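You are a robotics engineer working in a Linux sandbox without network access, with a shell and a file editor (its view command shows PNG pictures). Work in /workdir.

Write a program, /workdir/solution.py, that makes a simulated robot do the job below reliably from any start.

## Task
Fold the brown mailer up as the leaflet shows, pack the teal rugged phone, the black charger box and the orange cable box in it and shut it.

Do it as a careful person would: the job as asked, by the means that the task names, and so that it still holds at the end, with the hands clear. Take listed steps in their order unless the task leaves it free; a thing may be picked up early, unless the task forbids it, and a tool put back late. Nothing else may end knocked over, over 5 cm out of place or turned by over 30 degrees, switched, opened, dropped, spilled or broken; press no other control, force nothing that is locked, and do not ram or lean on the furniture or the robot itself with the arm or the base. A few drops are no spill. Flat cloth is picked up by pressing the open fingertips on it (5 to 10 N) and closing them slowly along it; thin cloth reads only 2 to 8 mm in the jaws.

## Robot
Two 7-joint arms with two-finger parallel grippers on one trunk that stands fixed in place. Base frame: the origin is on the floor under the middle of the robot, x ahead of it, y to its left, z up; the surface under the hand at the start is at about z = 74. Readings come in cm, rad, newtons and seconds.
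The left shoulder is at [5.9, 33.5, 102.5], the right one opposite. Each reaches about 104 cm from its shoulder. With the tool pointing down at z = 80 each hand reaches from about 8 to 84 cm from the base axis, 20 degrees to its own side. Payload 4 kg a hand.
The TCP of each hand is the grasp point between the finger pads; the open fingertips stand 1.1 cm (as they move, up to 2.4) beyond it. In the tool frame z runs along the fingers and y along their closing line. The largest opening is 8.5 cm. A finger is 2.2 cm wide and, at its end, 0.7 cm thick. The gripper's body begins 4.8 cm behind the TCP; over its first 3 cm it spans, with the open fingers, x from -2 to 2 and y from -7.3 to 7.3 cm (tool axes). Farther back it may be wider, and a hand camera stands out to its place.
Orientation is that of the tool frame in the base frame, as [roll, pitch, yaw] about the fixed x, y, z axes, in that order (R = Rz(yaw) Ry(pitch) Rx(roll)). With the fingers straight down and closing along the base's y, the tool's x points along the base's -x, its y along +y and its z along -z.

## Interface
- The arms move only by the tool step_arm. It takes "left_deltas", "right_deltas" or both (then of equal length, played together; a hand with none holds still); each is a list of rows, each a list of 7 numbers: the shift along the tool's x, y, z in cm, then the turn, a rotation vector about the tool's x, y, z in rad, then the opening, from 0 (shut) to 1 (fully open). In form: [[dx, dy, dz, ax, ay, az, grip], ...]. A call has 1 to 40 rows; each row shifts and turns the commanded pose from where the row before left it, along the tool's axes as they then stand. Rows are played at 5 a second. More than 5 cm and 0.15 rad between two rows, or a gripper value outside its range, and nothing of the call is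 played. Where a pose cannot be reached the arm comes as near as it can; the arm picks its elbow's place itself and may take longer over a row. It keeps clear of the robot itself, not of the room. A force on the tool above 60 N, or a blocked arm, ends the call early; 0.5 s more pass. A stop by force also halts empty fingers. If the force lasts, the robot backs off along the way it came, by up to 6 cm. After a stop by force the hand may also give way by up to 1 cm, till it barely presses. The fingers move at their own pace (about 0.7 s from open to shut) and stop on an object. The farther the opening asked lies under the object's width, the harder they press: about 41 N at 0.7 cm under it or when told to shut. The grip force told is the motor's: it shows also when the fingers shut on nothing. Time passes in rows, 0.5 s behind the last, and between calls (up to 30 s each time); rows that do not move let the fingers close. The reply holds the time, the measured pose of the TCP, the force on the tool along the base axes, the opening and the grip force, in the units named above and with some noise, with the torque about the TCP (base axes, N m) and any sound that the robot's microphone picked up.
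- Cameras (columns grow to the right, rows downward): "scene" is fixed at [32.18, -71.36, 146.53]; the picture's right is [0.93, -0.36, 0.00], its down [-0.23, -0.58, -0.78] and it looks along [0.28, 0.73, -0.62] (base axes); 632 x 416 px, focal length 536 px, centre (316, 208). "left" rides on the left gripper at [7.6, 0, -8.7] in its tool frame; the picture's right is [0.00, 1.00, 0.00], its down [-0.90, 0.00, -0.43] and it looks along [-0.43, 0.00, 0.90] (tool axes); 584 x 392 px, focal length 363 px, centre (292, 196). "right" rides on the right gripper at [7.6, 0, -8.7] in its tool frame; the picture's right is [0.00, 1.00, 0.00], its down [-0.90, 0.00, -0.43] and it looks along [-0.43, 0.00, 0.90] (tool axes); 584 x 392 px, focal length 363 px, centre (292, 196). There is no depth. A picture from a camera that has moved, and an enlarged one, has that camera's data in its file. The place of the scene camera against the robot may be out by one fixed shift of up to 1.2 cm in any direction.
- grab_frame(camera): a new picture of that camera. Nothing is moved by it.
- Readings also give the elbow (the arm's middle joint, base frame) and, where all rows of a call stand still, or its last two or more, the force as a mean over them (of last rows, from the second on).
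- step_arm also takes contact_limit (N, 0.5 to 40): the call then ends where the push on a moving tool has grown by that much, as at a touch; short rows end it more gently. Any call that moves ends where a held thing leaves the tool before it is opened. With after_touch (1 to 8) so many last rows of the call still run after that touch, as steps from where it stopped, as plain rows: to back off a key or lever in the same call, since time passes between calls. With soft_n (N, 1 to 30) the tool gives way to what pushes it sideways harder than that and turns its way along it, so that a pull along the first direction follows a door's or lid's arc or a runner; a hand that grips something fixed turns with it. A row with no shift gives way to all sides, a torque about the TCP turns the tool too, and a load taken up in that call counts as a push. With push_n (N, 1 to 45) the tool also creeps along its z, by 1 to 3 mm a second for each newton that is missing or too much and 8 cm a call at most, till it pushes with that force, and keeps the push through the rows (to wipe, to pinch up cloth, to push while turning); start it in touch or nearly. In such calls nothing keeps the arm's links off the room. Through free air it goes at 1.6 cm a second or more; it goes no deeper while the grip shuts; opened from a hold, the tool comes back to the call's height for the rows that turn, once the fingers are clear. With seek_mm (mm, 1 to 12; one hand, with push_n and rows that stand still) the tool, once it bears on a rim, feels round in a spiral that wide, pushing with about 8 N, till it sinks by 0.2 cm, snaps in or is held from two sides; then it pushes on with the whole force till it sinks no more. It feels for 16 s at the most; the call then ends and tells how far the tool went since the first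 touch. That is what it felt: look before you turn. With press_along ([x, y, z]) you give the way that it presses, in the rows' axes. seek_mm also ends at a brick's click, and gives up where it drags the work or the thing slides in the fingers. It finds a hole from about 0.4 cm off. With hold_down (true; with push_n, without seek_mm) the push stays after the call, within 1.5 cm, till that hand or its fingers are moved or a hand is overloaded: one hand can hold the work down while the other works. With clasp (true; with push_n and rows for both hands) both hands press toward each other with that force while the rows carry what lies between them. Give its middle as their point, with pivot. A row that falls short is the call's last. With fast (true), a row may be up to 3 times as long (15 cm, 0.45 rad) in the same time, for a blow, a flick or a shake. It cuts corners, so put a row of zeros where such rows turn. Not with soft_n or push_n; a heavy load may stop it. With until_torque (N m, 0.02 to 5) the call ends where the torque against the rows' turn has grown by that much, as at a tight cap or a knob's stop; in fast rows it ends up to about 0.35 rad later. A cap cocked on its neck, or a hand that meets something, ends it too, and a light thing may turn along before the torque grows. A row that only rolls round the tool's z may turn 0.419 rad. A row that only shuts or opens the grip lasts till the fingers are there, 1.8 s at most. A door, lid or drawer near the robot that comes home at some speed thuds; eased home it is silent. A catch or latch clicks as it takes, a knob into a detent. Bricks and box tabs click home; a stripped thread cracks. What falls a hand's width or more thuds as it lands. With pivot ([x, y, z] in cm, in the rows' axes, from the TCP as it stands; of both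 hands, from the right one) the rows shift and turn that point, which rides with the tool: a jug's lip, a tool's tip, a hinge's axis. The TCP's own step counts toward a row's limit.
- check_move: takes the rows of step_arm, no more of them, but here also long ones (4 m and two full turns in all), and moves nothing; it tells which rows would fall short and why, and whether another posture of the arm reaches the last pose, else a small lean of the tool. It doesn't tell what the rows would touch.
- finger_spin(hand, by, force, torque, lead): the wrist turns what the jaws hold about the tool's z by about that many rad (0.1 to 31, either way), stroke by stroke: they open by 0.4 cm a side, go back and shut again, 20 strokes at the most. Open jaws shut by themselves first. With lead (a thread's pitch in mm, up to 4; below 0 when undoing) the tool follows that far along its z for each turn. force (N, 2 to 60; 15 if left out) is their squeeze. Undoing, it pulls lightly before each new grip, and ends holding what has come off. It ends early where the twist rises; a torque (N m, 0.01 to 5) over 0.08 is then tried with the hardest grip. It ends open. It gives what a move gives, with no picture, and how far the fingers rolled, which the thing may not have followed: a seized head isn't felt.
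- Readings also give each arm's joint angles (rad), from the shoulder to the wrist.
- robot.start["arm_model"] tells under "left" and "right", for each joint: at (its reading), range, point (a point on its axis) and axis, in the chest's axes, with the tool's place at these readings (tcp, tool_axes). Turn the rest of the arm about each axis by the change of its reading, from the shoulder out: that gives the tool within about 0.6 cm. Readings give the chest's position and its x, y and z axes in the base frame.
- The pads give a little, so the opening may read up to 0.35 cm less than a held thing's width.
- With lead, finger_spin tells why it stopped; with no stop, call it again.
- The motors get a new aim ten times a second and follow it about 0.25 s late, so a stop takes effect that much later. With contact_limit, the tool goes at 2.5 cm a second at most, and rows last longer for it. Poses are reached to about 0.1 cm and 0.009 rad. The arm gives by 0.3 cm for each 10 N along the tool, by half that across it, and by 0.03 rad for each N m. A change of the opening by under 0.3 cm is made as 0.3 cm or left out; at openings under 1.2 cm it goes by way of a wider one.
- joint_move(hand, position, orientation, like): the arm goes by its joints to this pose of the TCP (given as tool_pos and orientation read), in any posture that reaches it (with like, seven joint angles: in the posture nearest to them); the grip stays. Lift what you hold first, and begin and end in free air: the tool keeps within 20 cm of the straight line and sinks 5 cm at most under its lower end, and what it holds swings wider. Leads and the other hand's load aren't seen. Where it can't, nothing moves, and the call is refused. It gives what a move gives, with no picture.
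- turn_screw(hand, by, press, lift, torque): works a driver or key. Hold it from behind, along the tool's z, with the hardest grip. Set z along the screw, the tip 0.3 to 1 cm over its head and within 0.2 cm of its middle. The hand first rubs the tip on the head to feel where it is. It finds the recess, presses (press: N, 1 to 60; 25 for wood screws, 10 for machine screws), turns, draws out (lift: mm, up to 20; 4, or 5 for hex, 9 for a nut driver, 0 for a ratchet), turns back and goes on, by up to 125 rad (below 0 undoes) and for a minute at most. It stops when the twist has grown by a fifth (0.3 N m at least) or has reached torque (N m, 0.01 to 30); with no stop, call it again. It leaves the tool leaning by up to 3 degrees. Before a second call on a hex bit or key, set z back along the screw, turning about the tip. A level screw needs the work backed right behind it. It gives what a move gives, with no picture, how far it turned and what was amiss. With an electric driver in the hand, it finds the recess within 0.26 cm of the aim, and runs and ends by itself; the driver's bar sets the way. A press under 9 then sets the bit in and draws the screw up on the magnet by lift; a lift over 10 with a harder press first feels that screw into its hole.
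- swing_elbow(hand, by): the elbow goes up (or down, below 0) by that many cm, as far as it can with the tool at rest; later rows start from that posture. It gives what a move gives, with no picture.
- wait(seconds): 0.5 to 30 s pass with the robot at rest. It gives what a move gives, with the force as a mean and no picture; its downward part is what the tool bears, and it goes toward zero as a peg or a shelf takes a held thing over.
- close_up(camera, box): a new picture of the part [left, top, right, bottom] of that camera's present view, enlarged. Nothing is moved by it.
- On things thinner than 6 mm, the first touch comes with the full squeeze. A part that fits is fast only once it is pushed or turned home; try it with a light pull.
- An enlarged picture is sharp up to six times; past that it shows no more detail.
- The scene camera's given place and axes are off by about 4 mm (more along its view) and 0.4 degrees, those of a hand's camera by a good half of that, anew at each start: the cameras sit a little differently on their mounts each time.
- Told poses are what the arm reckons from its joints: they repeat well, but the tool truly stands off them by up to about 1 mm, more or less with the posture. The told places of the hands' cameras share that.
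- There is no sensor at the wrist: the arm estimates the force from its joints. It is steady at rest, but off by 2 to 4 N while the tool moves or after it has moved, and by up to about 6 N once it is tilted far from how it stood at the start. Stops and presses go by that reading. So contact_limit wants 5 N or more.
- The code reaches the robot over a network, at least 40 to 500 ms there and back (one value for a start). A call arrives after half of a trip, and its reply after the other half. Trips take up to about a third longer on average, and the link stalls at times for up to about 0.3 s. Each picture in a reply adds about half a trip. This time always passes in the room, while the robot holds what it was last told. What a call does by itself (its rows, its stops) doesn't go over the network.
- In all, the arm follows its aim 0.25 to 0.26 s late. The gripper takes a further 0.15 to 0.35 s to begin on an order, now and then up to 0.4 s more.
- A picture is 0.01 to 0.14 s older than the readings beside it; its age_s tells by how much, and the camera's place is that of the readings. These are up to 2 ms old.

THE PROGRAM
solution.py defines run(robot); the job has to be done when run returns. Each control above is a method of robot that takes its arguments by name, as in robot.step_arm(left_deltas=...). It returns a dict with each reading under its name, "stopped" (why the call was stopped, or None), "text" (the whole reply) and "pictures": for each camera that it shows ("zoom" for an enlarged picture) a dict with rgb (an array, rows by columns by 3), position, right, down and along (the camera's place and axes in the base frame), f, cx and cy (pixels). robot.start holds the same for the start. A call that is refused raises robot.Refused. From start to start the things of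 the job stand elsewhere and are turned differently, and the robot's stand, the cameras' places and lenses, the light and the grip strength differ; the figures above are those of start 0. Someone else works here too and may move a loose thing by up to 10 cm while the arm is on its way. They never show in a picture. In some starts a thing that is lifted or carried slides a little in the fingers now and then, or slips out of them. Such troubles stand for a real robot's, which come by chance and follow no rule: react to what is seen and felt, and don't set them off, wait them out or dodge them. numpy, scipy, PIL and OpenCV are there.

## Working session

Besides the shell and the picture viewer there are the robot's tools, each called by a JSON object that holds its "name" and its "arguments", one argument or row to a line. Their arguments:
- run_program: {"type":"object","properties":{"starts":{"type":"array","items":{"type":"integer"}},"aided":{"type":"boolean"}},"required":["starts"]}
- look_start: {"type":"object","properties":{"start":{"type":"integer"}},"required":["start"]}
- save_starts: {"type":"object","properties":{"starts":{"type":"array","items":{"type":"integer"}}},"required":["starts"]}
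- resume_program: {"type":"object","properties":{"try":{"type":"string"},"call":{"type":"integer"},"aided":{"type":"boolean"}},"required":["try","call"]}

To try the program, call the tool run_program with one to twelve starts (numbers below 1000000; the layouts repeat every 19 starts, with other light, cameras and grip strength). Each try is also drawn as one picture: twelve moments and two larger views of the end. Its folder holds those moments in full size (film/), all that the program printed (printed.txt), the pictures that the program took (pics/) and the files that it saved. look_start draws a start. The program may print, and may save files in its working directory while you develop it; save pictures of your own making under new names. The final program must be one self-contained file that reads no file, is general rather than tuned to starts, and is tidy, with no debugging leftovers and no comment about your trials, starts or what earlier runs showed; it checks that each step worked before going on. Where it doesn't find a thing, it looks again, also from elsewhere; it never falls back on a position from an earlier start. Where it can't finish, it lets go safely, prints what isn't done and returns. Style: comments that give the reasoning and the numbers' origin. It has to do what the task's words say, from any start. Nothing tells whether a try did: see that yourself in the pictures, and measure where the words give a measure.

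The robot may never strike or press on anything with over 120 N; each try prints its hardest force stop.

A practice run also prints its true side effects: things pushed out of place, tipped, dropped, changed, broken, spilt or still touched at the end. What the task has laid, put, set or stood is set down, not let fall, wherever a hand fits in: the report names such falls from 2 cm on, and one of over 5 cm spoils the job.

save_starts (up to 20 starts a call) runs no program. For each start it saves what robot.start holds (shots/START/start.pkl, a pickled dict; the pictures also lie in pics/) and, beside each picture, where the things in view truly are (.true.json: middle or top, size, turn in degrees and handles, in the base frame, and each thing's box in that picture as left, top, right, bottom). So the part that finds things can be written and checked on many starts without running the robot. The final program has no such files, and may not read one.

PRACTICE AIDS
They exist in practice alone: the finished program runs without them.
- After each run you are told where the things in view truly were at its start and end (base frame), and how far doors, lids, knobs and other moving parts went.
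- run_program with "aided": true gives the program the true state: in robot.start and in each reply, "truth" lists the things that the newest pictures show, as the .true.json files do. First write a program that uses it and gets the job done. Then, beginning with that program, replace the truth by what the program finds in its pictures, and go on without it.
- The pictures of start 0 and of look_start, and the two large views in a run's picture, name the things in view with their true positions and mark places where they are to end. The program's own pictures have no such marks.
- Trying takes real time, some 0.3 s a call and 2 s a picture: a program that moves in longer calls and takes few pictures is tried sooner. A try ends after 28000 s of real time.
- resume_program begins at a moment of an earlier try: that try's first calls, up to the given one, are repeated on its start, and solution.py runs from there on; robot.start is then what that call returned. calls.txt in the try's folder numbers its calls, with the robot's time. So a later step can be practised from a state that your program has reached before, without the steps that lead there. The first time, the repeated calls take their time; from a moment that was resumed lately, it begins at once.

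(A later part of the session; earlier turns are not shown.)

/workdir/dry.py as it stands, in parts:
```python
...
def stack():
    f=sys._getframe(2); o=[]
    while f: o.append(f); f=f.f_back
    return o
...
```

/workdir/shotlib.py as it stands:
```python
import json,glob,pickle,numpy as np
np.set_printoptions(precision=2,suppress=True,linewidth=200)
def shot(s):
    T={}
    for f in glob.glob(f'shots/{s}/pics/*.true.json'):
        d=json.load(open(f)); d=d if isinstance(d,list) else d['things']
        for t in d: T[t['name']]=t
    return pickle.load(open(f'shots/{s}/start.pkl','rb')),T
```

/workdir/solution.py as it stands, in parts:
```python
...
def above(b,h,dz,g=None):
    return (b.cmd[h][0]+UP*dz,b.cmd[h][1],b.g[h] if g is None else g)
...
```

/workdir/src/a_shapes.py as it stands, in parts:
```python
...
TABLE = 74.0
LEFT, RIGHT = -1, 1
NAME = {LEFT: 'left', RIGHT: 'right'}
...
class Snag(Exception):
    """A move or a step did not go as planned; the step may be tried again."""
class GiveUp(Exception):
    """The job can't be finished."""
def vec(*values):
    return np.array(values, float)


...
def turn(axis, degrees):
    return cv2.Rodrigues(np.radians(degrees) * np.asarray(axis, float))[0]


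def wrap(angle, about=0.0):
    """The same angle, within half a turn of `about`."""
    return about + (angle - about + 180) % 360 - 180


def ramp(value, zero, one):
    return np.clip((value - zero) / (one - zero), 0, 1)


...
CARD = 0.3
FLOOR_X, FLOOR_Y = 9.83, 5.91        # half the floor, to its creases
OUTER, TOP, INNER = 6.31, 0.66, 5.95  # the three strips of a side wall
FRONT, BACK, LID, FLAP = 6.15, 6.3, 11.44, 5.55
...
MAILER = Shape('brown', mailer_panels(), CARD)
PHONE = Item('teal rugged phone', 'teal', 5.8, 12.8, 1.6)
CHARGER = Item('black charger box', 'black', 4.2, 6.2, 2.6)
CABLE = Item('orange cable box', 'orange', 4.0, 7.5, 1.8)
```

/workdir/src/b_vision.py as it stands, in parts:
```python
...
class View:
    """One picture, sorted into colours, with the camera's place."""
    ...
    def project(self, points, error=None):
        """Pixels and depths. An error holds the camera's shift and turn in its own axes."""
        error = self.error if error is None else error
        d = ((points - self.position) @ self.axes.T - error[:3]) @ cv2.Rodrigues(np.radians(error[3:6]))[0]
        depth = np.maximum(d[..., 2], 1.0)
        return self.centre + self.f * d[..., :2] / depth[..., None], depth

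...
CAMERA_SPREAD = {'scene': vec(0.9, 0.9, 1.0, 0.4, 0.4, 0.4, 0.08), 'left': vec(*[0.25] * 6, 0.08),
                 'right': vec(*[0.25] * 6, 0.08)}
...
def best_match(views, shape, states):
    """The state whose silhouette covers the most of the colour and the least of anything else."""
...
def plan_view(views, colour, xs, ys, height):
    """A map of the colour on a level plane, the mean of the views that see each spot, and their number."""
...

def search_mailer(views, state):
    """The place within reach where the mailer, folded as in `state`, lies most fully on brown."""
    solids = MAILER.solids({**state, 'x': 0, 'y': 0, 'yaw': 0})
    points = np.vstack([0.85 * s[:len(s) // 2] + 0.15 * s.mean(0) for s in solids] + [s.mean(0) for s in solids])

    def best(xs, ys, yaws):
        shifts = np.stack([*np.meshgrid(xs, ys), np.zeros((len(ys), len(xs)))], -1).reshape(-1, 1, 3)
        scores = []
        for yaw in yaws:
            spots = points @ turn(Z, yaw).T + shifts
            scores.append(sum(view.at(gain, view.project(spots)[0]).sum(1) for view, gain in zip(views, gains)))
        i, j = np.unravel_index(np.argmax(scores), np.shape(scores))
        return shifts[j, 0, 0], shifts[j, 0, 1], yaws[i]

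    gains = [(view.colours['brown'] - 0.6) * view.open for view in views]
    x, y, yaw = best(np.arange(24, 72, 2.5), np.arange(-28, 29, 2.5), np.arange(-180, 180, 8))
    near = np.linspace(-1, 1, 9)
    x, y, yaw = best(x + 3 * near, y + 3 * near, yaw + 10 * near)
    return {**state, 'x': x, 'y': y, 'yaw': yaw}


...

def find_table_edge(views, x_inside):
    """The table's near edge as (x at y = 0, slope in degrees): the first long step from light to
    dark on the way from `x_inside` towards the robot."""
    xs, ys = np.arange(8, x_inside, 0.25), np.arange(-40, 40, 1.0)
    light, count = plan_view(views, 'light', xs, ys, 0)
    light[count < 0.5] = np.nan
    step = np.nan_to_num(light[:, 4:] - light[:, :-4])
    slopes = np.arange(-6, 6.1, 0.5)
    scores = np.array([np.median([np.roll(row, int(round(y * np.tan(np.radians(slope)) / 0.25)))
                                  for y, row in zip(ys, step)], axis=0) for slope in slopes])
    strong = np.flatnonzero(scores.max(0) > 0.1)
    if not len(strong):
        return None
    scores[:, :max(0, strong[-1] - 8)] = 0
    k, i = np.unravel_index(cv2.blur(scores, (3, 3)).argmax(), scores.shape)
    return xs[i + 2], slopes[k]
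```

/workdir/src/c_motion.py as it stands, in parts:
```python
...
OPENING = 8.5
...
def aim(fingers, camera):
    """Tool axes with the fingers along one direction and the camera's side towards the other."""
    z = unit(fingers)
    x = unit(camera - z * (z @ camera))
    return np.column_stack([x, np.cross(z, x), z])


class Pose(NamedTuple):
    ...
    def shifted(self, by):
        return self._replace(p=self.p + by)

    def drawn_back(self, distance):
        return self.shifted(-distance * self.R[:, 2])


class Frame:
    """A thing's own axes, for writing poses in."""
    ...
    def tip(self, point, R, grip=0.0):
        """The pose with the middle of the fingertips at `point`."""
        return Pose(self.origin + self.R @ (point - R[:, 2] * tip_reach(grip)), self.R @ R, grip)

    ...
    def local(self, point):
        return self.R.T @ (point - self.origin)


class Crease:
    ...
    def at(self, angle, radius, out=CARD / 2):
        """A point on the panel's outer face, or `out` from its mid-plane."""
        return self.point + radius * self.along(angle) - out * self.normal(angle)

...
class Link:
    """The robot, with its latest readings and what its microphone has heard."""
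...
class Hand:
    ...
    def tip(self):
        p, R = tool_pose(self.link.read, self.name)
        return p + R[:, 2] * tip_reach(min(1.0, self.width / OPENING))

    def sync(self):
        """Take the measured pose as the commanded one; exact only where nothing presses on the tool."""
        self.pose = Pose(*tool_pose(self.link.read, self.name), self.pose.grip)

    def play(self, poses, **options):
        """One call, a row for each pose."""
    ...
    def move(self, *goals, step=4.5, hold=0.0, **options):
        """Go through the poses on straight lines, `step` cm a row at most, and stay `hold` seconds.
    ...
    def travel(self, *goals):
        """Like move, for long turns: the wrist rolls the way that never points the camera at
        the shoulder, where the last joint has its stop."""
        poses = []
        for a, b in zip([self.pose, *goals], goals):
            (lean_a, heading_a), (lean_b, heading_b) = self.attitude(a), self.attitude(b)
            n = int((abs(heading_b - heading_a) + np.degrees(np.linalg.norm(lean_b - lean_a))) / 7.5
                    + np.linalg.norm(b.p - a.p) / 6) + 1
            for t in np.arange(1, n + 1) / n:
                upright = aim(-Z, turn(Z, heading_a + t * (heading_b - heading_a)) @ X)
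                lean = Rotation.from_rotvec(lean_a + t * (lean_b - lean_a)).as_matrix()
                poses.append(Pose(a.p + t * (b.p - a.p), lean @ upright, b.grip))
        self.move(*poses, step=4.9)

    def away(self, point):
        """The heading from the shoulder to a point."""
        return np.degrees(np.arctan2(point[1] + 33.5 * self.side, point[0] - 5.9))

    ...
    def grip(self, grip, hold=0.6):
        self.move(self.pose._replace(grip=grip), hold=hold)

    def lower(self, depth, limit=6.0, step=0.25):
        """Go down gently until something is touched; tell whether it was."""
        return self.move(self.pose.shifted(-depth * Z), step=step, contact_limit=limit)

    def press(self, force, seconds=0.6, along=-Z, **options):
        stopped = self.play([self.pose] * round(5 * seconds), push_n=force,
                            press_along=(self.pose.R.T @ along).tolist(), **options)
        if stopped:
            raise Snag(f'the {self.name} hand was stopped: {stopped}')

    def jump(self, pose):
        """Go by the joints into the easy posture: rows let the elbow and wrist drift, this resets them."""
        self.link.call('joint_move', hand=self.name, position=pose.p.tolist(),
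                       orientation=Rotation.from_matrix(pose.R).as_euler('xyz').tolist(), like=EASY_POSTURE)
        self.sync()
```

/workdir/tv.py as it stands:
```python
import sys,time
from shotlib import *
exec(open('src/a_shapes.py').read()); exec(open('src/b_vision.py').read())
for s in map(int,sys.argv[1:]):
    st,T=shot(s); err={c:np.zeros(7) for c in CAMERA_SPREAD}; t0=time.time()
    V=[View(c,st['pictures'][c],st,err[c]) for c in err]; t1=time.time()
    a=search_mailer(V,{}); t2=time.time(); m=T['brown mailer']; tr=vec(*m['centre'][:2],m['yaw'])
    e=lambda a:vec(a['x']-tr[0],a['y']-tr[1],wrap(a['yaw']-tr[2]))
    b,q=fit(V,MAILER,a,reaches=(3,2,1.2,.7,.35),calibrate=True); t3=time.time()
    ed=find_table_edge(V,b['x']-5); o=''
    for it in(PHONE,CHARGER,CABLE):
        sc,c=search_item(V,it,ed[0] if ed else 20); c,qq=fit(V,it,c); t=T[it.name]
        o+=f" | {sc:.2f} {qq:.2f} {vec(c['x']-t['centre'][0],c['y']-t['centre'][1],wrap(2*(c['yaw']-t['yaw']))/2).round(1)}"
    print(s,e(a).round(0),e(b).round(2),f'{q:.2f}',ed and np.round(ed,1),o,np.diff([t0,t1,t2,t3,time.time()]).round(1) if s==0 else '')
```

```bash
cd /workdir && python3 - <<'E'
s=open('src/c_motion.py').read()
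s=s.replace("""        self.move(*poses, step=4.9)
""","""        self.move(*poses, step=4.9, hold=0.2)
        self.sync()
""").replace('"""Like move, for long turns: the wrist','"""Like move, for long ways through free air: the wrist').replace("""rolls the way that never points the camera at
        the shoulder,""","""rolls the way that never points
        the camera at the shoulder,""")
open('src/c_motion.py','w').write(s)
E
cat > src/d_job.py <<'E'

# -------------------------------------------------------------------------------------- the job

WALL_TOP = CARD + OUTER                              # height of a finished side wall
LID_CREASE = vec(0, FLOOR_Y + 0.04, CARD / 2 + BACK)  # with the back wall upright


class Job:
    def __init__(self, robot):
        self.link = Link(robot)
        self.hands = {s: Hand(self.link, s) for s in NAME}
        self.errors = {camera: np.zeros(7) for camera in CAMERA_SPREAD}
        self.state = {'x': 48.0, 'y': 0.0, 'yaw': -90.0}  # the middle of the reach, until the mailer is found
        self.views, self.edge, self.items = [], None, {}
        self.holder = None    # the hand that presses the mailer down
        self.parked = set()

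    @property
    def box(self):
        return Frame(self.state)

    def use(self, side):
        """The hand of that side, about to leave its watch post."""
        self.parked.discard(side)
        return self.hands[side]

    # ---- looking

    def view(self, camera, around=None, span=70):
        """A new picture; of the scene camera, a close-up `span` cm wide round a point."""
        if around is None:
            picture = self.link.call('grab_frame', camera=camera)['pictures'][camera]
        else:
            (u, v), depth = self.scene.project(around)
            width, height = self.scene.size
            zoom = min(1.0, span * self.scene.f / depth / width)
            w, h = width * zoom / 2, height * zoom / 2
            u, v = np.clip(u, w, width - w), np.clip(v, h, height - h)
            box = [int(u - w), int(v - h), int(u + w), int(v + h)]
            picture = self.link.call('close_up', camera=camera, box=box)['pictures']['zoom']
        return View(camera, picture, self.link.read, self.errors[camera])

    def watch_pose(self, side, dx=0.0):
        """Beside the mailer and 26 cm up, looking in at it from where the arm is out of the other's way."""
        p = vec(np.clip(self.state['x'] + 3, 42, 56) + dx, np.clip(self.state['y'], -8, 8) - 30 * side, TABLE + 26)
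        return Pose(p, aim(vec(0, 0.53 * side, -1), -side * Y), 1.0)

    def park(self, side):
        if side not in self.parked:
            self.hands[side].jump(self.watch_pose(side))
            self.parked.add(side)

    def look(self, *guesses):
        """Find the mailer anew. Each guess is a list of crease settings, of which the best is taken."""
        for dx in (0, 10, -8):
            for side in self.parked if dx else ():
                self.hands[side].travel(self.watch_pose(side, dx))
            self.views = [self.view('left'), self.view('right'), self.view('scene', self.box.origin + 4 * Z)]
            state, agreed = self.explain(self.state, guesses)
            if agreed < 0.6:
                # Someone may have moved it.
                found = [self.explain(start, guesses, (3, 1.5)) for start in search_mailer(self.views, self.state)]
                state, agreed = max([(state, agreed), *found], key=lambda result: result[1])
            if agreed > 0.45:
                self.state = state
                return
        raise GiveUp('the mailer is not to be seen as it should be')

    def explain(self, state, guesses, reaches=(1.5,)):
        standing = [name for name in ('front', 'back', 'lid') if state.get(name if name != 'lid' else 'back', 0) > 20]
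        state = fit(self.views, MAILER, state, reaches=reaches)[0]
        for guess in guesses:
            state = best_match(self.views, MAILER, [{**state, **setting} for setting in guess])
        return fit(self.views, MAILER, state, standing)

    def survey(self):
        """Find the blank, the table's edge and the items, and learn how the cameras sit."""
        start = self.link.robot.start
        first = [View(camera, start['pictures'][camera], start, self.errors[camera]) for camera in self.errors]
        self.scene = first[0]
        for dx in (0, 10, -8):
            for side, hand in self.hands.items():
                hand.jump(self.watch_pose(side, dx))
                self.parked.add(side)
            views = [self.view(camera) for camera in self.errors]
            found = [fit(views, MAILER, state, reaches=(3, 1.5)) for state in search_mailer(views, {})]
            self.state, agreed = max(found, key=lambda result: result[1])
            # The first pictures, from other angles, help unless the blank was moved since.
            before = fit(first[1:], MAILER, self.state, reaches=(3, 1.5))[0]
            still = np.hypot(before['x'] - self.state['x'], before['y'] - self.state['y']) < 1.2
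            self.views = views + first[1:] * int(still) + [self.view('scene', self.box.origin + 5 * self.box.R[:, 1])]
            self.state, agreed = fit(self.views, MAILER, self.state, reaches=(2.5, 1.5, 0.7, 0.35), calibrate=True)
            self.edge = find_table_edge(views, self.box.origin[0] + 5 * self.box.R[0, 1] - 8)
            if agreed > 0.6 and self.edge:
                break
        else:
            raise GiveUp('the flat mailer was not found')
        views += [self.side_view(side) for side in self.hands]
        self.items = {item: self.spot_item(views, item) for item in (PHONE, CHARGER, CABLE)}

    def side_view(self, side, dx=0.0, dy=0.0):
        """A picture of the table beside the mailer, from 40 cm above."""
        hand = self.use(side)
        hand.travel(Pose(vec(self.edge[0] + 26 + dx, self.state['y'] - (43 + dy) * side, TABLE + 31), aim(-Z, -side * Y), 1.0))
        return self.view(hand.name)

    def spot_item(self, views, item):
        found = [fit(views, item, state) for state in search_item(views, item, self.edge[0])]
        state, agreed = max(found, key=lambda result: result[1])
        return state if agreed > 0.5 else None

    # ---- holding the mailer down

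    def pin(self, side, x, y):
        """Hold the mailer down with one shut fingertip on its floor, and see where it lies then."""
        for _ in range(3):
            if self.holder == side:
                if np.linalg.norm(self.box.local(self.hands[side].tip)[:2] - (x, y)) < 2:
                    return
                self.unpin()
                self.look()
            elif self.holder:
                self.unpin()
            self.park(-side)
            hand = self.use(side)
            spot = self.box.tip(vec(x, y, 1.2), aim(vec(-0.3 * side, 0, -1), side * X))
            hand.travel(spot.drawn_back(12).shifted(self.box.R @ vec(4 * side, -1, 3)), spot.drawn_back(10))
            if not hand.move(spot.drawn_back(4), step=2, contact_limit=12):
                hand.move(spot)
                hand.lower(1.5)
            # 32 N gives about 35 N of friction above and below; lifting an edge takes 10.
            hand.press(32, hold_down=True)
            self.holder = side
            self.look()
        raise Snag('the mailer could not be held down')

    def unpin(self):
        if self.holder:
            hand, self.holder = self.hands[self.holder], None
            hand.move(hand.pose.drawn_back(11), hand.pose.drawn_back(14).shifted(self.box.R @ vec(12 * hand.side, -2, 2)))
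            self.park(hand.side)

    def clear_hands(self):
        """Open the fingers a little and take both hands straight back and away."""
        for side in sorted(self.hands, key=lambda s: s == self.holder):
            hand = self.hands[side]
            if side not in self.parked:
                try:
                    hand.sync()
                    hand.grip(min(1.0, hand.width / OPENING + 0.12))
                    hand.move(hand.pose.drawn_back(7), step=2)
                    hand.move(hand.pose.shifted(max(0, TABLE + 22 - hand.tip[2]) * Z + self.box.R @ vec(8 * side, 0, 0)))
                    self.park(side)
                except Snag as snag:
                    print(f'While clearing the hands: {snag}')
        self.holder = None

    def step(self, name, action, check, tries=3):
        """Do the action until the check finds it done."""
        for _ in range(tries):
            try:
                action()
            except Snag as snag:
                print(f'{name}: {snag}')
                self.clear_hands()
            if check():
                return
        raise GiveUp(f'{name} did not work')

    # ---- laying the blank square

    def best_place(self, depth, yaw):
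        """The place `depth` cm from the table's edge, as central as the items leave room for."""
        def cost(state):
            crowding = 0.0
            for item, found in self.items.items():
                if found:
                    x, y, _ = Frame(state).local(vec(found['x'], found['y'], 0))
                    # The side flaps and the finger that lifts them; the ears, the lid and its wings.
                    gap = min(max(abs(x) - 25.5, abs(y) - 8), max(abs(x) - 16, abs(y - 8) - 21))
                    crowding += max(0, item.length / 2 + 1.5 - gap)
            return abs(state['y']) + 5 * crowding

        edge, slope = self.edge
        return min(({'x': edge + depth - y * np.tan(np.radians(slope)), 'y': y, 'yaw': yaw}
                    for y in np.arange(-12, 12.1, 1.0)), key=cost)

    def slide_to(self, goal):
        """Press both fingertips on the floor panel and slide the mailer; the pads grip better than the table."""
        self.unpin()
        hand, start = self.use(LEFT), dict(self.state)
        angle = wrap(goal['yaw'] - start['yaw'])
        heading = hand.away(self.box.origin) - angle / 2 if abs(angle) > 25 else start['yaw'] - 90
        R = aim(-Z, turn(Z, heading - start['yaw']) @ X)
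        hand.travel(self.box.tip(vec(0, -1, 13), R, 1.0), self.box.tip(vec(0, 0, 8), R, 1.0))
        hand.move(self.box.tip(1.2 * Z, R, 1.0))
        hand.lower(1.5)
        # It turns about the middle of the blank, 6 cm behind that of the floor, to sweep the least room.
        ends = [Frame(state).origin + 6 * Frame(state).R[:, 1] for state in (start, goal)]
        height = hand.tip[2] - TABLE
        poses = []
        for t in np.linspace(0, 1, int(max(abs(angle) / 4.5, np.linalg.norm(ends[1] - ends[0]))) + 3)[:40]:
            yaw = start['yaw'] + t * angle
            x, y, _ = ends[0] + t * (ends[1] - ends[0]) - 6 * turn(Z, yaw)[:, 1]
            self.state.update(x=x, y=y, yaw=yaw)
            poses.append(self.box.tip(height * Z, R, 1.0))
        hand.press(8)
        offset = (hand.pose.p - poses[0].p)[2] * Z
        hand.play([pose.shifted(offset) for pose in poses], push_n=8)
        hand.move(hand.pose.shifted(12 * Z))
        self.park(LEFT)

    def square_up(self):
        # The finger that lifts the front wall lands 13 cm before the floor's middle, on the table;
        # any more margin would be taken from the room between the lid and the leaflet.
        goal = self.best_place(15.3, self.edge[1] - 90)

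        def there():
            return (abs(self.state['x'] - goal['x']) < 1.2 and abs(self.state['y'] - goal['y']) < 3
                    and abs(wrap(self.state['yaw'] - goal['yaw'])) < 5)

        def check():
            self.park(RIGHT)
            self.look()
            return there()

        if not there():
            self.step('laying the blank square', lambda: self.slide_to(goal), check, 4)

E
cat > src/x1.py <<'E'
def run(robot):
    job=Job(robot); job.survey(); print(job.edge,{i.name[:5]:s and np.round([s['x'],s['y'],s['yaw']],1) for i,s in job.items.items()})
    job.square_up()
E
cat > src/dbg.py <<'E'

# ---- dev only
import pickle,os,time
np.set_printoptions(precision=2,suppress=True,linewidth=220)
TR={}; FRESH=set(); NV=[0]
_call=Link.call
def call(self,control,**k):
    r=_call(self,control,**k); self.n=getattr(self,'n',0)+1
    if 'truth' in r:
        FRESH.clear()
        for t in r['truth']: TR[t['name']]=t; FRESH.add(t['name']); t['n']=self.n
    notes=[l[:130] for l in r.get('text','').split('\n') if any(w in l for w in('reach','leant','stopped')) and 'as much as' not in l and 'hardest' not in l]
    if notes: print('   NOTE',self.n,notes)
    if r.get('heard'): print('   heard',self.n,r['heard'])
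    return r
Link.call=call
TN={'front':'front wall','back':'back wall','lid':'lid','flap':'tuck flap'}
for _s in('left','right'): TN.update({f'{_s} outer':f'{_s} outer wall',f'{_s} top':f'{_s} wall top',f'{_s} inner':f'{_s} inner wall',f'{_s} front ear':f'{_s} front ear',f'{_s} back ear':f'{_s} back ear',f'{_s} wing':f'{_s} lid wing'})
_vi=View.__init__
def vi(self,camera,picture,read,error):
    _vi(self,camera,picture,read,error); self.raw=(camera,picture,{k:v for k,v in read.items() if k not in('pictures','truth')})
View.__init__=vi
def short(n): return ''.join(w[0] for w in n.split()) if ' ' in n else n
def report(job,tag,extra=''):
    s=job.state; n=job.link.n; m=TR.get('brown mailer'); o=f"#{n} t{job.link.read['t']:.0f} {tag} ({s['x']:.1f} {s['y']:.1f} {s['yaw']:.0f})"
    if m and n-m['n']<6: o+=f" err {s['x']-m['centre'][0]:.1f} {s['y']-m['centre'][1]:.1f} {wrap(s['yaw']-m['yaw']):.0f}"
    last=job.__dict__.setdefault('_last',{})
    for k,v in TN.items():
        t=TR.get('brown mailer '+v); t=t['now'] if t and n-t['n']<6 else None; e=s.get(k,0); le,lt=last.get(k,(0,0))
        if abs(e-le)>3 or (t is not None and abs(t-lt)>2):
            o+=f" {short(k)}={e:.0f}"+('' if t is None else f"/{t:.0f}"); last[k]=(e,lt if t is None else t)
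    print(o,extra)
def dump(job,tag,views,**k):
    NV[0]+=1
    pickle.dump(dict(tag=tag,views=[v.raw for v in views],errors=job.errors,state=dict(job.state),edge=job.edge,truth=dict(TR),n=job.link.n,**k),open(f'look{NV[0]:02d}.pkl','wb'))
_fit=fit; AG=[0]
def fit(*a,**k):
    r=_fit(*a,**k); AG[0]=r[1]; return r
_look=Job.look
def look(self,*g):
    before=dict(self.state)
    try: _look(self,*g)
    finally: dump(self,'look',self.views,before=before,guesses=g); report(self,'look',f'q{AG[0]:.2f}')
Job.look=look
_spot=Job.spot_item
def spot(self,views,item):
    r=_spot(self,views,item); t=TR.get(item.name); dump(self,'item',views,item=item.name)
    print('  ',item.name[:6],r and np.round([r['x'],r['y'],r['yaw']],1),r and t and np.round([r['x']-t['centre'][0],r['y']-t['centre'][1],wrap(2*(r['yaw']-t['yaw']))/2],1)); return r
Job.spot_item=spot
_survey=Job.survey
def survey(self):
    try: _survey(self)
    finally: dump(self,'survey',self.views); report(self,'survey',self.edge)
Job.survey=survey
E
cat > mk.sh <<'E'
#!/bin/bash
cd /workdir/src; cat a_shapes.py b_vision.py c_motion.py d_job.py "$@" > ../solution.py; python3 -m py_compile ../solution.py
E
chmod +x mk.sh
python3 - <<'E'
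s=open('/workdir/src/b_vision.py').read()
a=s.index('def search_mailer'); b=s.index('def find_table_edge')
s=s[:a]+'''def search_mailer(views, state, count=4):
    """The few places within reach where the mailer, folded as in `state`, lies most fully on brown."""
    solids = MAILER.solids({**state, 'x': 0, 'y': 0, 'yaw': 0})
    points = np.vstack([0.7 * s[:len(s) // 2] + 0.3 * s.mean(0) for s in solids] + [s.mean(0) for s in solids])
    # Whatever is seen of it has to be brown; a place that no camera sees earns nothing.
    gains = [(view.colours['brown'] - 0.75) * view.open for view in views]

    def best(xs, ys, yaw):
        shifts = np.stack([*np.meshgrid(xs, ys), np.zeros((len(ys), len(xs)))], -1).reshape(-1, 1, 3)
        spots = points @ turn(Z, yaw).T + shifts
        scores = sum(view.at(gain, view.project(spots)[0]).sum(1) for view, gain in zip(views, gains))
        return scores.max(), *shifts[scores.argmax(), 0, :2], yaw

    near = np.linspace(-2, 2, 5)
    rough = [best(np.arange(24, 72, 2.5), np.arange(-28, 29, 2.5), yaw) for yaw in range(-180, 180, 8)]
    places = []
    for _, x, y, yaw in sorted((best(x + near, y + near, yaw) for _, x, y, yaw in rough), reverse=True):
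        if all(abs(wrap(yaw - place['yaw'])) > 25 for place in places):
            places.append({**state, 'x': x, 'y': y, 'yaw': yaw})
    return places[:count]


def search_item(views, item, edge, count=3):
    """The few places on the table with the item's colour over its footprint and bare table round it."""
    xs, ys = np.arange(edge - 4, 92, 0.5), np.arange(-62, 62, 0.5)
    colour = plan_view(views, item.colour, xs, ys, 0.7 * item.height)[0]
    bare = plan_view(views, 'table', xs, ys, 0.3 * item.height)[0] + plan_view(views, 'brown', xs, ys, CARD)[0]
    foreign = np.float32(np.maximum(ramp(bare, 0.6, 0.2), colour))
    grid = np.stack(np.meshgrid(*[np.arange(-10, 10.1, 0.5)] * 2), -1)
    scores = []
    for yaw in range(0, 180, 10):
        beyond = (abs(grid @ turn(Z, yaw)[:2, :2]) - (item.width / 2, item.length / 2)).max(-1)
        # The phone is teal only round its screen, and the boxes bear labels: the rim is what counts.
        rim, ring = np.float32((beyond < 0) & (beyond > -1)), np.float32((beyond > 1.5) & (beyond < 3))
        scores.append(cv2.filter2D(colour, -1, rim / rim.sum()) - cv2.filter2D(foreign, -1, ring / ring.sum()))
    scores, places = np.array(scores), []
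    for _ in range(count):
        k, j, i = np.unravel_index(scores.argmax(), scores.shape)
        places.append({'x': xs[i], 'y': ys[j], 'yaw': 10 * k})
        scores[:, max(0, j - 12):j + 12, max(0, i - 12):i + 12] = -9
    return places


'''+s[b:]
s=s.replace("""    light[count < 0.5] = np.nan
    step = np.nan_to_num(light[:, 4:] - light[:, :-4])
""","""    light[count < 0.5] = np.nan
    step = np.nan_to_num(light[:, 4:] - light[:, :-4])
""")
open('/workdir/src/b_vision.py','w').write(s)
s=open('/workdir/tv.py').read()
s=s.replace("a=search_mailer(V,{});","a=max([fit(V,MAILER,a,reaches=(3,1.5)) for a in search_mailer(V,{})],key=lambda r:r[1])[0];").replace("sc,c=search_item(V,it,ed[0] if ed else 20); c,qq=fit(V,it,c);","sc=0; c,qq=max([fit(V,it,c) for c in search_item(V,it,ed[0] if ed else 20)],key=lambda r:r[1]);").replace("{sc:.2f} ","")
open('/workdir/tv.py','w').write(s)
E
python3 tv.py $(seq 0 18); ./mk.sh x1.py dbg.py
```

```text
0 [-0. -0. -0.] [ 0.02 -0.1  -0.07] 0.95 [36.   0.5]  | 0.76 [-0.4 -0.3  0.3] | 0.79 [-0.1  0.1  1.7] | 0.76 [0.  0.1 0.6] [0.1 0.8 0.6 0.5]
1 [0. 0. 0.] [ 0.06 -0.06  0.26] 0.85 [35.8  0. ]  | 0.95 [-0.  -0.2 -0. ] | 0.64 [ -1.3   0.9 -89.5] | 0.38 [ 0.1  0.1 -0.4] 
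2 [ 1.  0. -0.] [ 0.45 -0.04  0.72] 0.90 [21.2  0. ]  | 0.39 [-35.   12.6  84. ] | 0.89 [0.5 0.1 0.8] | 0.70 [0.5 0.1 2.8] 
3 [-0. -0.  0.] [-0.13 -0.04 -0.06] 0.90 None  | 0.94 [-0.2 -0.3  0.4] | 0.35 [64.5  4.5 14.9] | 0.83 [-0.1 -0.   0.3] 
4 [-0. -0.  1.] [-0.02 -0.21  0.37] 0.92 None  | 0.79 [ 0.  -0.5  0.1] | 0.88 [ 0.  -0.   0.1] | 0.88 [ 0.2 -0.  -0.3] 
5 [-0.  0. -0.] [-0.47  0.2   0.33] 0.92 [35.2  0. ]  | 0.79 [-0.5  0.  -0.6] | 0.89 [-0.3  0.2  0.6] | 0.54 [-0.4  0.2 -0.2] 
6 [-1. -1.  0.] [0.16 0.14 0.05] 0.91 [20.2  0.5]  | 0.94 [ 0.1 -0.1  0.6] | 0.38 [-29.3   8.7 -76.3] | 0.68 [ 0.1  0.3 -0.7] 
7 [-0. -0.  1.] [ 0.12 -0.18  0.  ] 0.91 [26.   0.5]  | 0.73 [ 0.2 -0.4 -0.4] | 0.75 [ 0.   0.  -0.5] | 0.45 [ 7.1 17.3 30.1] 
8 [ 0. -0.  0.] [-0.12  0.04 -0.42] 0.92 None  | 0.97 [-0.1 -0.1  0.3] | 0.83 [-0.4 -0.1 -0.3] | 0.86 [-0.4 -0.1 -0.3] 
9 [ 0. -0.  0.] [ 0.21 -0.29  0.55] 0.92 None  | 0.95 [ 0.2 -0.4  0.2] | 0.76 [ 0.2 -0.2  0.2] | 0.51 [ 0.2 -0.   0.2] 
10 [-0.  0. -0.] [ 0.27 -0.01 -0.08] 0.91 None  | 0.95 [ 0.3 -0.1 -0.2] | 0.46 [-0.1  0.   1. ] | 0.98 [ 0.1  0.2 -0.6] 
11 [ 0.  0. -1.] [-0.03  0.06 -0.47] 0.90 None  | 0.93 [ 0.  -0.2  1. ] | 0.90 [-0.3  0.1 -0.6] | 0.98 [-0.2  0.1 -0.3] 
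12 [0. 0. 0.] [-0.24  0.15  0.22] 0.93 [31.   0.5]  | 0.84 [-0.   0.1  0.3] | 0.66 [-0.1  0.3 -0. ] | 0.90 [-0.4  0.2 -0.6] 
13 [ 0. -0. -0.] [-0.13 -0.09 -0.39] 0.92 [20.5  0. ]  | 0.89 [-0.2 -0.2  0.8] | 0.85 [-0.2  0.1 -0.1] | 0.95 [-0.2 -0.1 -0.4] 
14 [-0.  0.  0.] [-0.19  0.06  0.15] 0.94 [30.5  0. ]  | 0.21 [ 17.2 -83.7  84.3] | 0.65 [-0.2  0.1 -0.6] | 0.82 [-0.3  0.1  0.8] 
15 [-1.  0. -0.] [ 0.01  0.17 -0.22] 0.94 [35.5  0. ]  | 0.83 [-0.1  0.1  0.4] | 0.77 [0.  0.3 0.4] | 0.56 [-1.2  2.6  0.8] 
16 [-0. -1.  1.] [ 0.03 -0.02  0.45] 0.93 [25.8 -0.5]  | 0.98 [-0.1 -0.2  0.4] | 0.94 [-0.1  0.1  0.6] | 0.90 [ 0.1  0.2 -0.5] 
17 [-0. -0.  1.] [-0.07 -0.15  0.37] 0.91 [25.5  0.5]  | 0.84 [-0.  -0.2  0.2] | 0.82 [-0.2 -0.1  0.1] | 0.82 [-0.  0. -0.] 
18 [-0. -0.  0.] [-0.18 -0.15  0.14] 0.89 [25.5  0. ]  | 0.90 [-0.3 -0.2 -0.5] | 0.40 [29.8 -2.7 17.4] | 0.66 [-0.2  0.   0.9] 
```

```bash
cd /workdir; ls; ls src dev runs | head -120; cat mk.sh; cat src/a_shapes.py
```

```text
__pycache__
dev
dry.py
log.jsonl
mk.sh
mont.py
ortho.py
pics
runs
shotlib.py
shots
solution.py
src
start0
tv.py
dev:
e1.py
e10.py
e11.py
e12.py
e2.py
e3.py
e4.py
e5.py
e6.py
e7.py
e8.py
e9.py
kin.py
last.sh
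lib.py
mk.sh
steps.py

runs:
002_start0
003_start0
004_start0
005_start16
006_start13
006_start16
006_start9
007_start16
007_start9
008_start16
009_start16
010_start16
010_start9
011_start16
012_start16
013_start16
014_start16
015_start16
016_start16
017_start16
018_start16
019_start16
020_start16
021_start16
022_start16
023_start16
024_start16
025_start16
026_start16
027_start16
028_start16
029_start16
030_start16
031_start16
032_start16
033_start16
034_start16

src:
a_shapes.py
b_vision.py
c_motion.py
d_job.py
dbg.py
x1.py
#!/bin/bash
cd /workdir/src; cat a_shapes.py b_vision.py c_motion.py d_job.py "$@" > ../solution.py; python3 -m py_compile ../solution.py
"""Fold the brown mailer up, pack the phone and the two small boxes in it, and shut it.

Lengths are in cm, angles in degrees, forces in N. Most moves are written in the mailer's own
frame: origin on the table under the middle of its floor, X to the right, Y towards the lid, Z up.
A side is -1 (left) or +1 (right). The mailer's place and the angles of its creases are found by
fitting a hinged model of the blank to its outline in the pictures.
"""
from typing import NamedTuple

import cv2
import numpy as np
from scipy.optimize import least_squares
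from scipy.spatial.transform import Rotation

TABLE = 74.0
LEFT, RIGHT = -1, 1
NAME = {LEFT: 'left', RIGHT: 'right'}
X, Y, Z = np.eye(3)


class Snag(Exception):
    """A move or a step did not go as planned; the step may be tried again."""


class GiveUp(Exception):
    """The job can't be finished."""


def vec(*values):
    return np.array(values, float)


def unit(v):
    return np.asarray(v, float) / np.linalg.norm(v)


def turn(axis, degrees):
    return cv2.Rodrigues(np.radians(degrees) * np.asarray(axis, float))[0]


def wrap(angle, about=0.0):
    """The same angle, within half a turn of `about`."""
    return about + (angle - about + 180) % 360 - 180


def ramp(value, zero, one):
    return np.clip((value - zero) / (one - zero), 0, 1)


# ---------------------------------------------------------------------------- the things' shapes

# The blank's measures, taken from pictures of it lying flat. Creases lie in the card's mid-plane.
CARD = 0.3
FLOOR_X, FLOOR_Y = 9.83, 5.91        # half the floor, to its creases
OUTER, TOP, INNER = 6.31, 0.66, 5.95  # the three strips of a side wall
FRONT, BACK, LID, FLAP = 6.15, 6.3, 11.44, 5.55
EAR_X, EAR = 9.48, 5.32              # an ear's crease and its length
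WING_X = 8.7                         # a lid wing's crease


class Panel(NamedTuple):
    name: str
    parent: str
    crease: tuple   # a point of its crease, on the flat blank
    outward: tuple  # the way it extends from there
    outline: list   # convex, on the flat blank


def rectangle(x0, x1, y0, y1):
    return [(x0, y0), (x1, y0), (x1, y1), (x0, y1)]


def mailer_panels():
    lid, flap = FLOOR_Y + BACK, FLOOR_Y + BACK + LID
    top, inner = FLOOR_X + OUTER, FLOOR_X + OUTER + TOP
    end, tip = inner + INNER, flap + FLAP
    half_flap = [(8.1, flap), (8.1, tip - 2.0), (7.55, tip - 0.55), (6.1, tip)]
    panels = [
        Panel('floor', '', (0, 0), (0, 1), rectangle(-FLOOR_X, FLOOR_X, -FLOOR_Y, FLOOR_Y)),
        Panel('front', 'floor', (0, -FLOOR_Y), (0, -1), rectangle(-EAR_X, EAR_X, -FLOOR_Y - FRONT, -FLOOR_Y)),
        Panel('back', 'floor', (0, FLOOR_Y), (0, 1), rectangle(-EAR_X, EAR_X, FLOOR_Y, lid)),
        Panel('lid', 'back', (0, lid), (0, 1), rectangle(-WING_X, WING_X, lid, flap)),
        Panel('flap', 'lid', (0, flap), (0, 1), half_flap + [(-x, y) for x, y in half_flap[::-1]])]
    ear = [(EAR_X, 6.1), (14.8, 6.1), (14.8, 10.3), (12.4, 11.75), (EAR_X, 11.8)]
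    wing = [(WING_X, 12.3), (10.7, 12.75), (12.4, 13.85), (13.5, 15.45), (13.9, 17.3), (13.9, 21.1), (WING_X, 22.85)]
    strip = [(inner, -5.55), (end, -5.3), (end + 0.15, -4), (end + 0.15, 4), (end, 5.3), (inner, 5.55)]
    for s, side in NAME.items():
        for name, parent, x, f, outline in (
                ('outer', 'floor', FLOOR_X, 1, rectangle(FLOOR_X, top, -6, 6)),
                ('top', f'{side} outer', top, 1, rectangle(top, inner, -5.55, 5.55)),
                ('inner', f'{side} top', inner, 1, strip),
                ('front ear', 'front', EAR_X, -1, ear), ('back ear', 'back', EAR_X, 1, ear),
                ('wing', 'lid', WING_X, 1, wing)):
            panels.append(Panel(f'{side} {name}', parent, (s * x, 0), (s, 0), [(s * u, f * v) for u, v in outline]))
    return panels


class Shape:
    """Slabs joined by creases. A state is a dict: x, y, z (over the table), yaw and the creases' angles."""

    def __init__(self, colour, panels, thickness):
        self.colour, self.panels = colour, panels
        self.corners, edges = [], []
        for i, panel in enumerate(panels):
            faces = [np.array([(*corner, z) for corner in panel.outline], float) for z in (0, thickness)]
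            self.corners.append(np.vstack(faces))
            for face in faces:
                for a, b in zip(face, np.roll(face, -1, 0)):
                    n = int(np.linalg.norm(b - a) / 0.6)
                    edges += [(i, *(a + (b - a) * (k + 0.5) / n), *unit(b - a)) for k in range(n)]
        edges = np.array(edges)
        self.owner, self.edge_points, self.edge_ways = edges[:, 0].astype(int), edges[:, 1:4], edges[:, 4:]

    def placed(self, state):
        """Each panel's rotation and shift from the flat blank into the base frame."""
        frames = {'': (turn(Z, state['yaw']), vec(state['x'], state['y'], TABLE + state.get('z', 0)))}
        for panel in self.panels:
            R, t = frames[panel.parent]
            fold = turn((panel.outward[1], -panel.outward[0], 0), state.get(panel.name, 0))
            crease = vec(*panel.crease, CARD / 2)
            frames[panel.name] = R @ fold, t + R @ (crease - fold @ crease)
        return [np.array(part) for part in zip(*list(frames.values())[1:])]

    def solids(self, state):
        return [corners @ R.T + t for corners, R, t in zip(self.corners, *self.placed(state))]

    def edges(self, state, along=0.0):
        """Points spread over all edges, moved `along` them."""
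        R, t = self.placed(state)
        return np.einsum('nij,nj->ni', R[self.owner], self.edge_points + along * self.edge_ways) + t[self.owner]


class Item(Shape):
    def __init__(self, name, colour, width, length, height):
        outline = rectangle(-width / 2, width / 2, -length / 2, length / 2)
        super().__init__(colour, [Panel('body', '', (0, 0), (0, 1), outline)], height)
        self.name, self.width, self.length, self.height = name, width, length, height


MAILER = Shape('brown', mailer_panels(), CARD)
PHONE = Item('teal rugged phone', 'teal', 5.8, 12.8, 1.6)
CHARGER = Item('black charger box', 'black', 4.2, 6.2, 2.6)
CABLE = Item('orange cable box', 'orange', 4.0, 7.5, 1.8)
```

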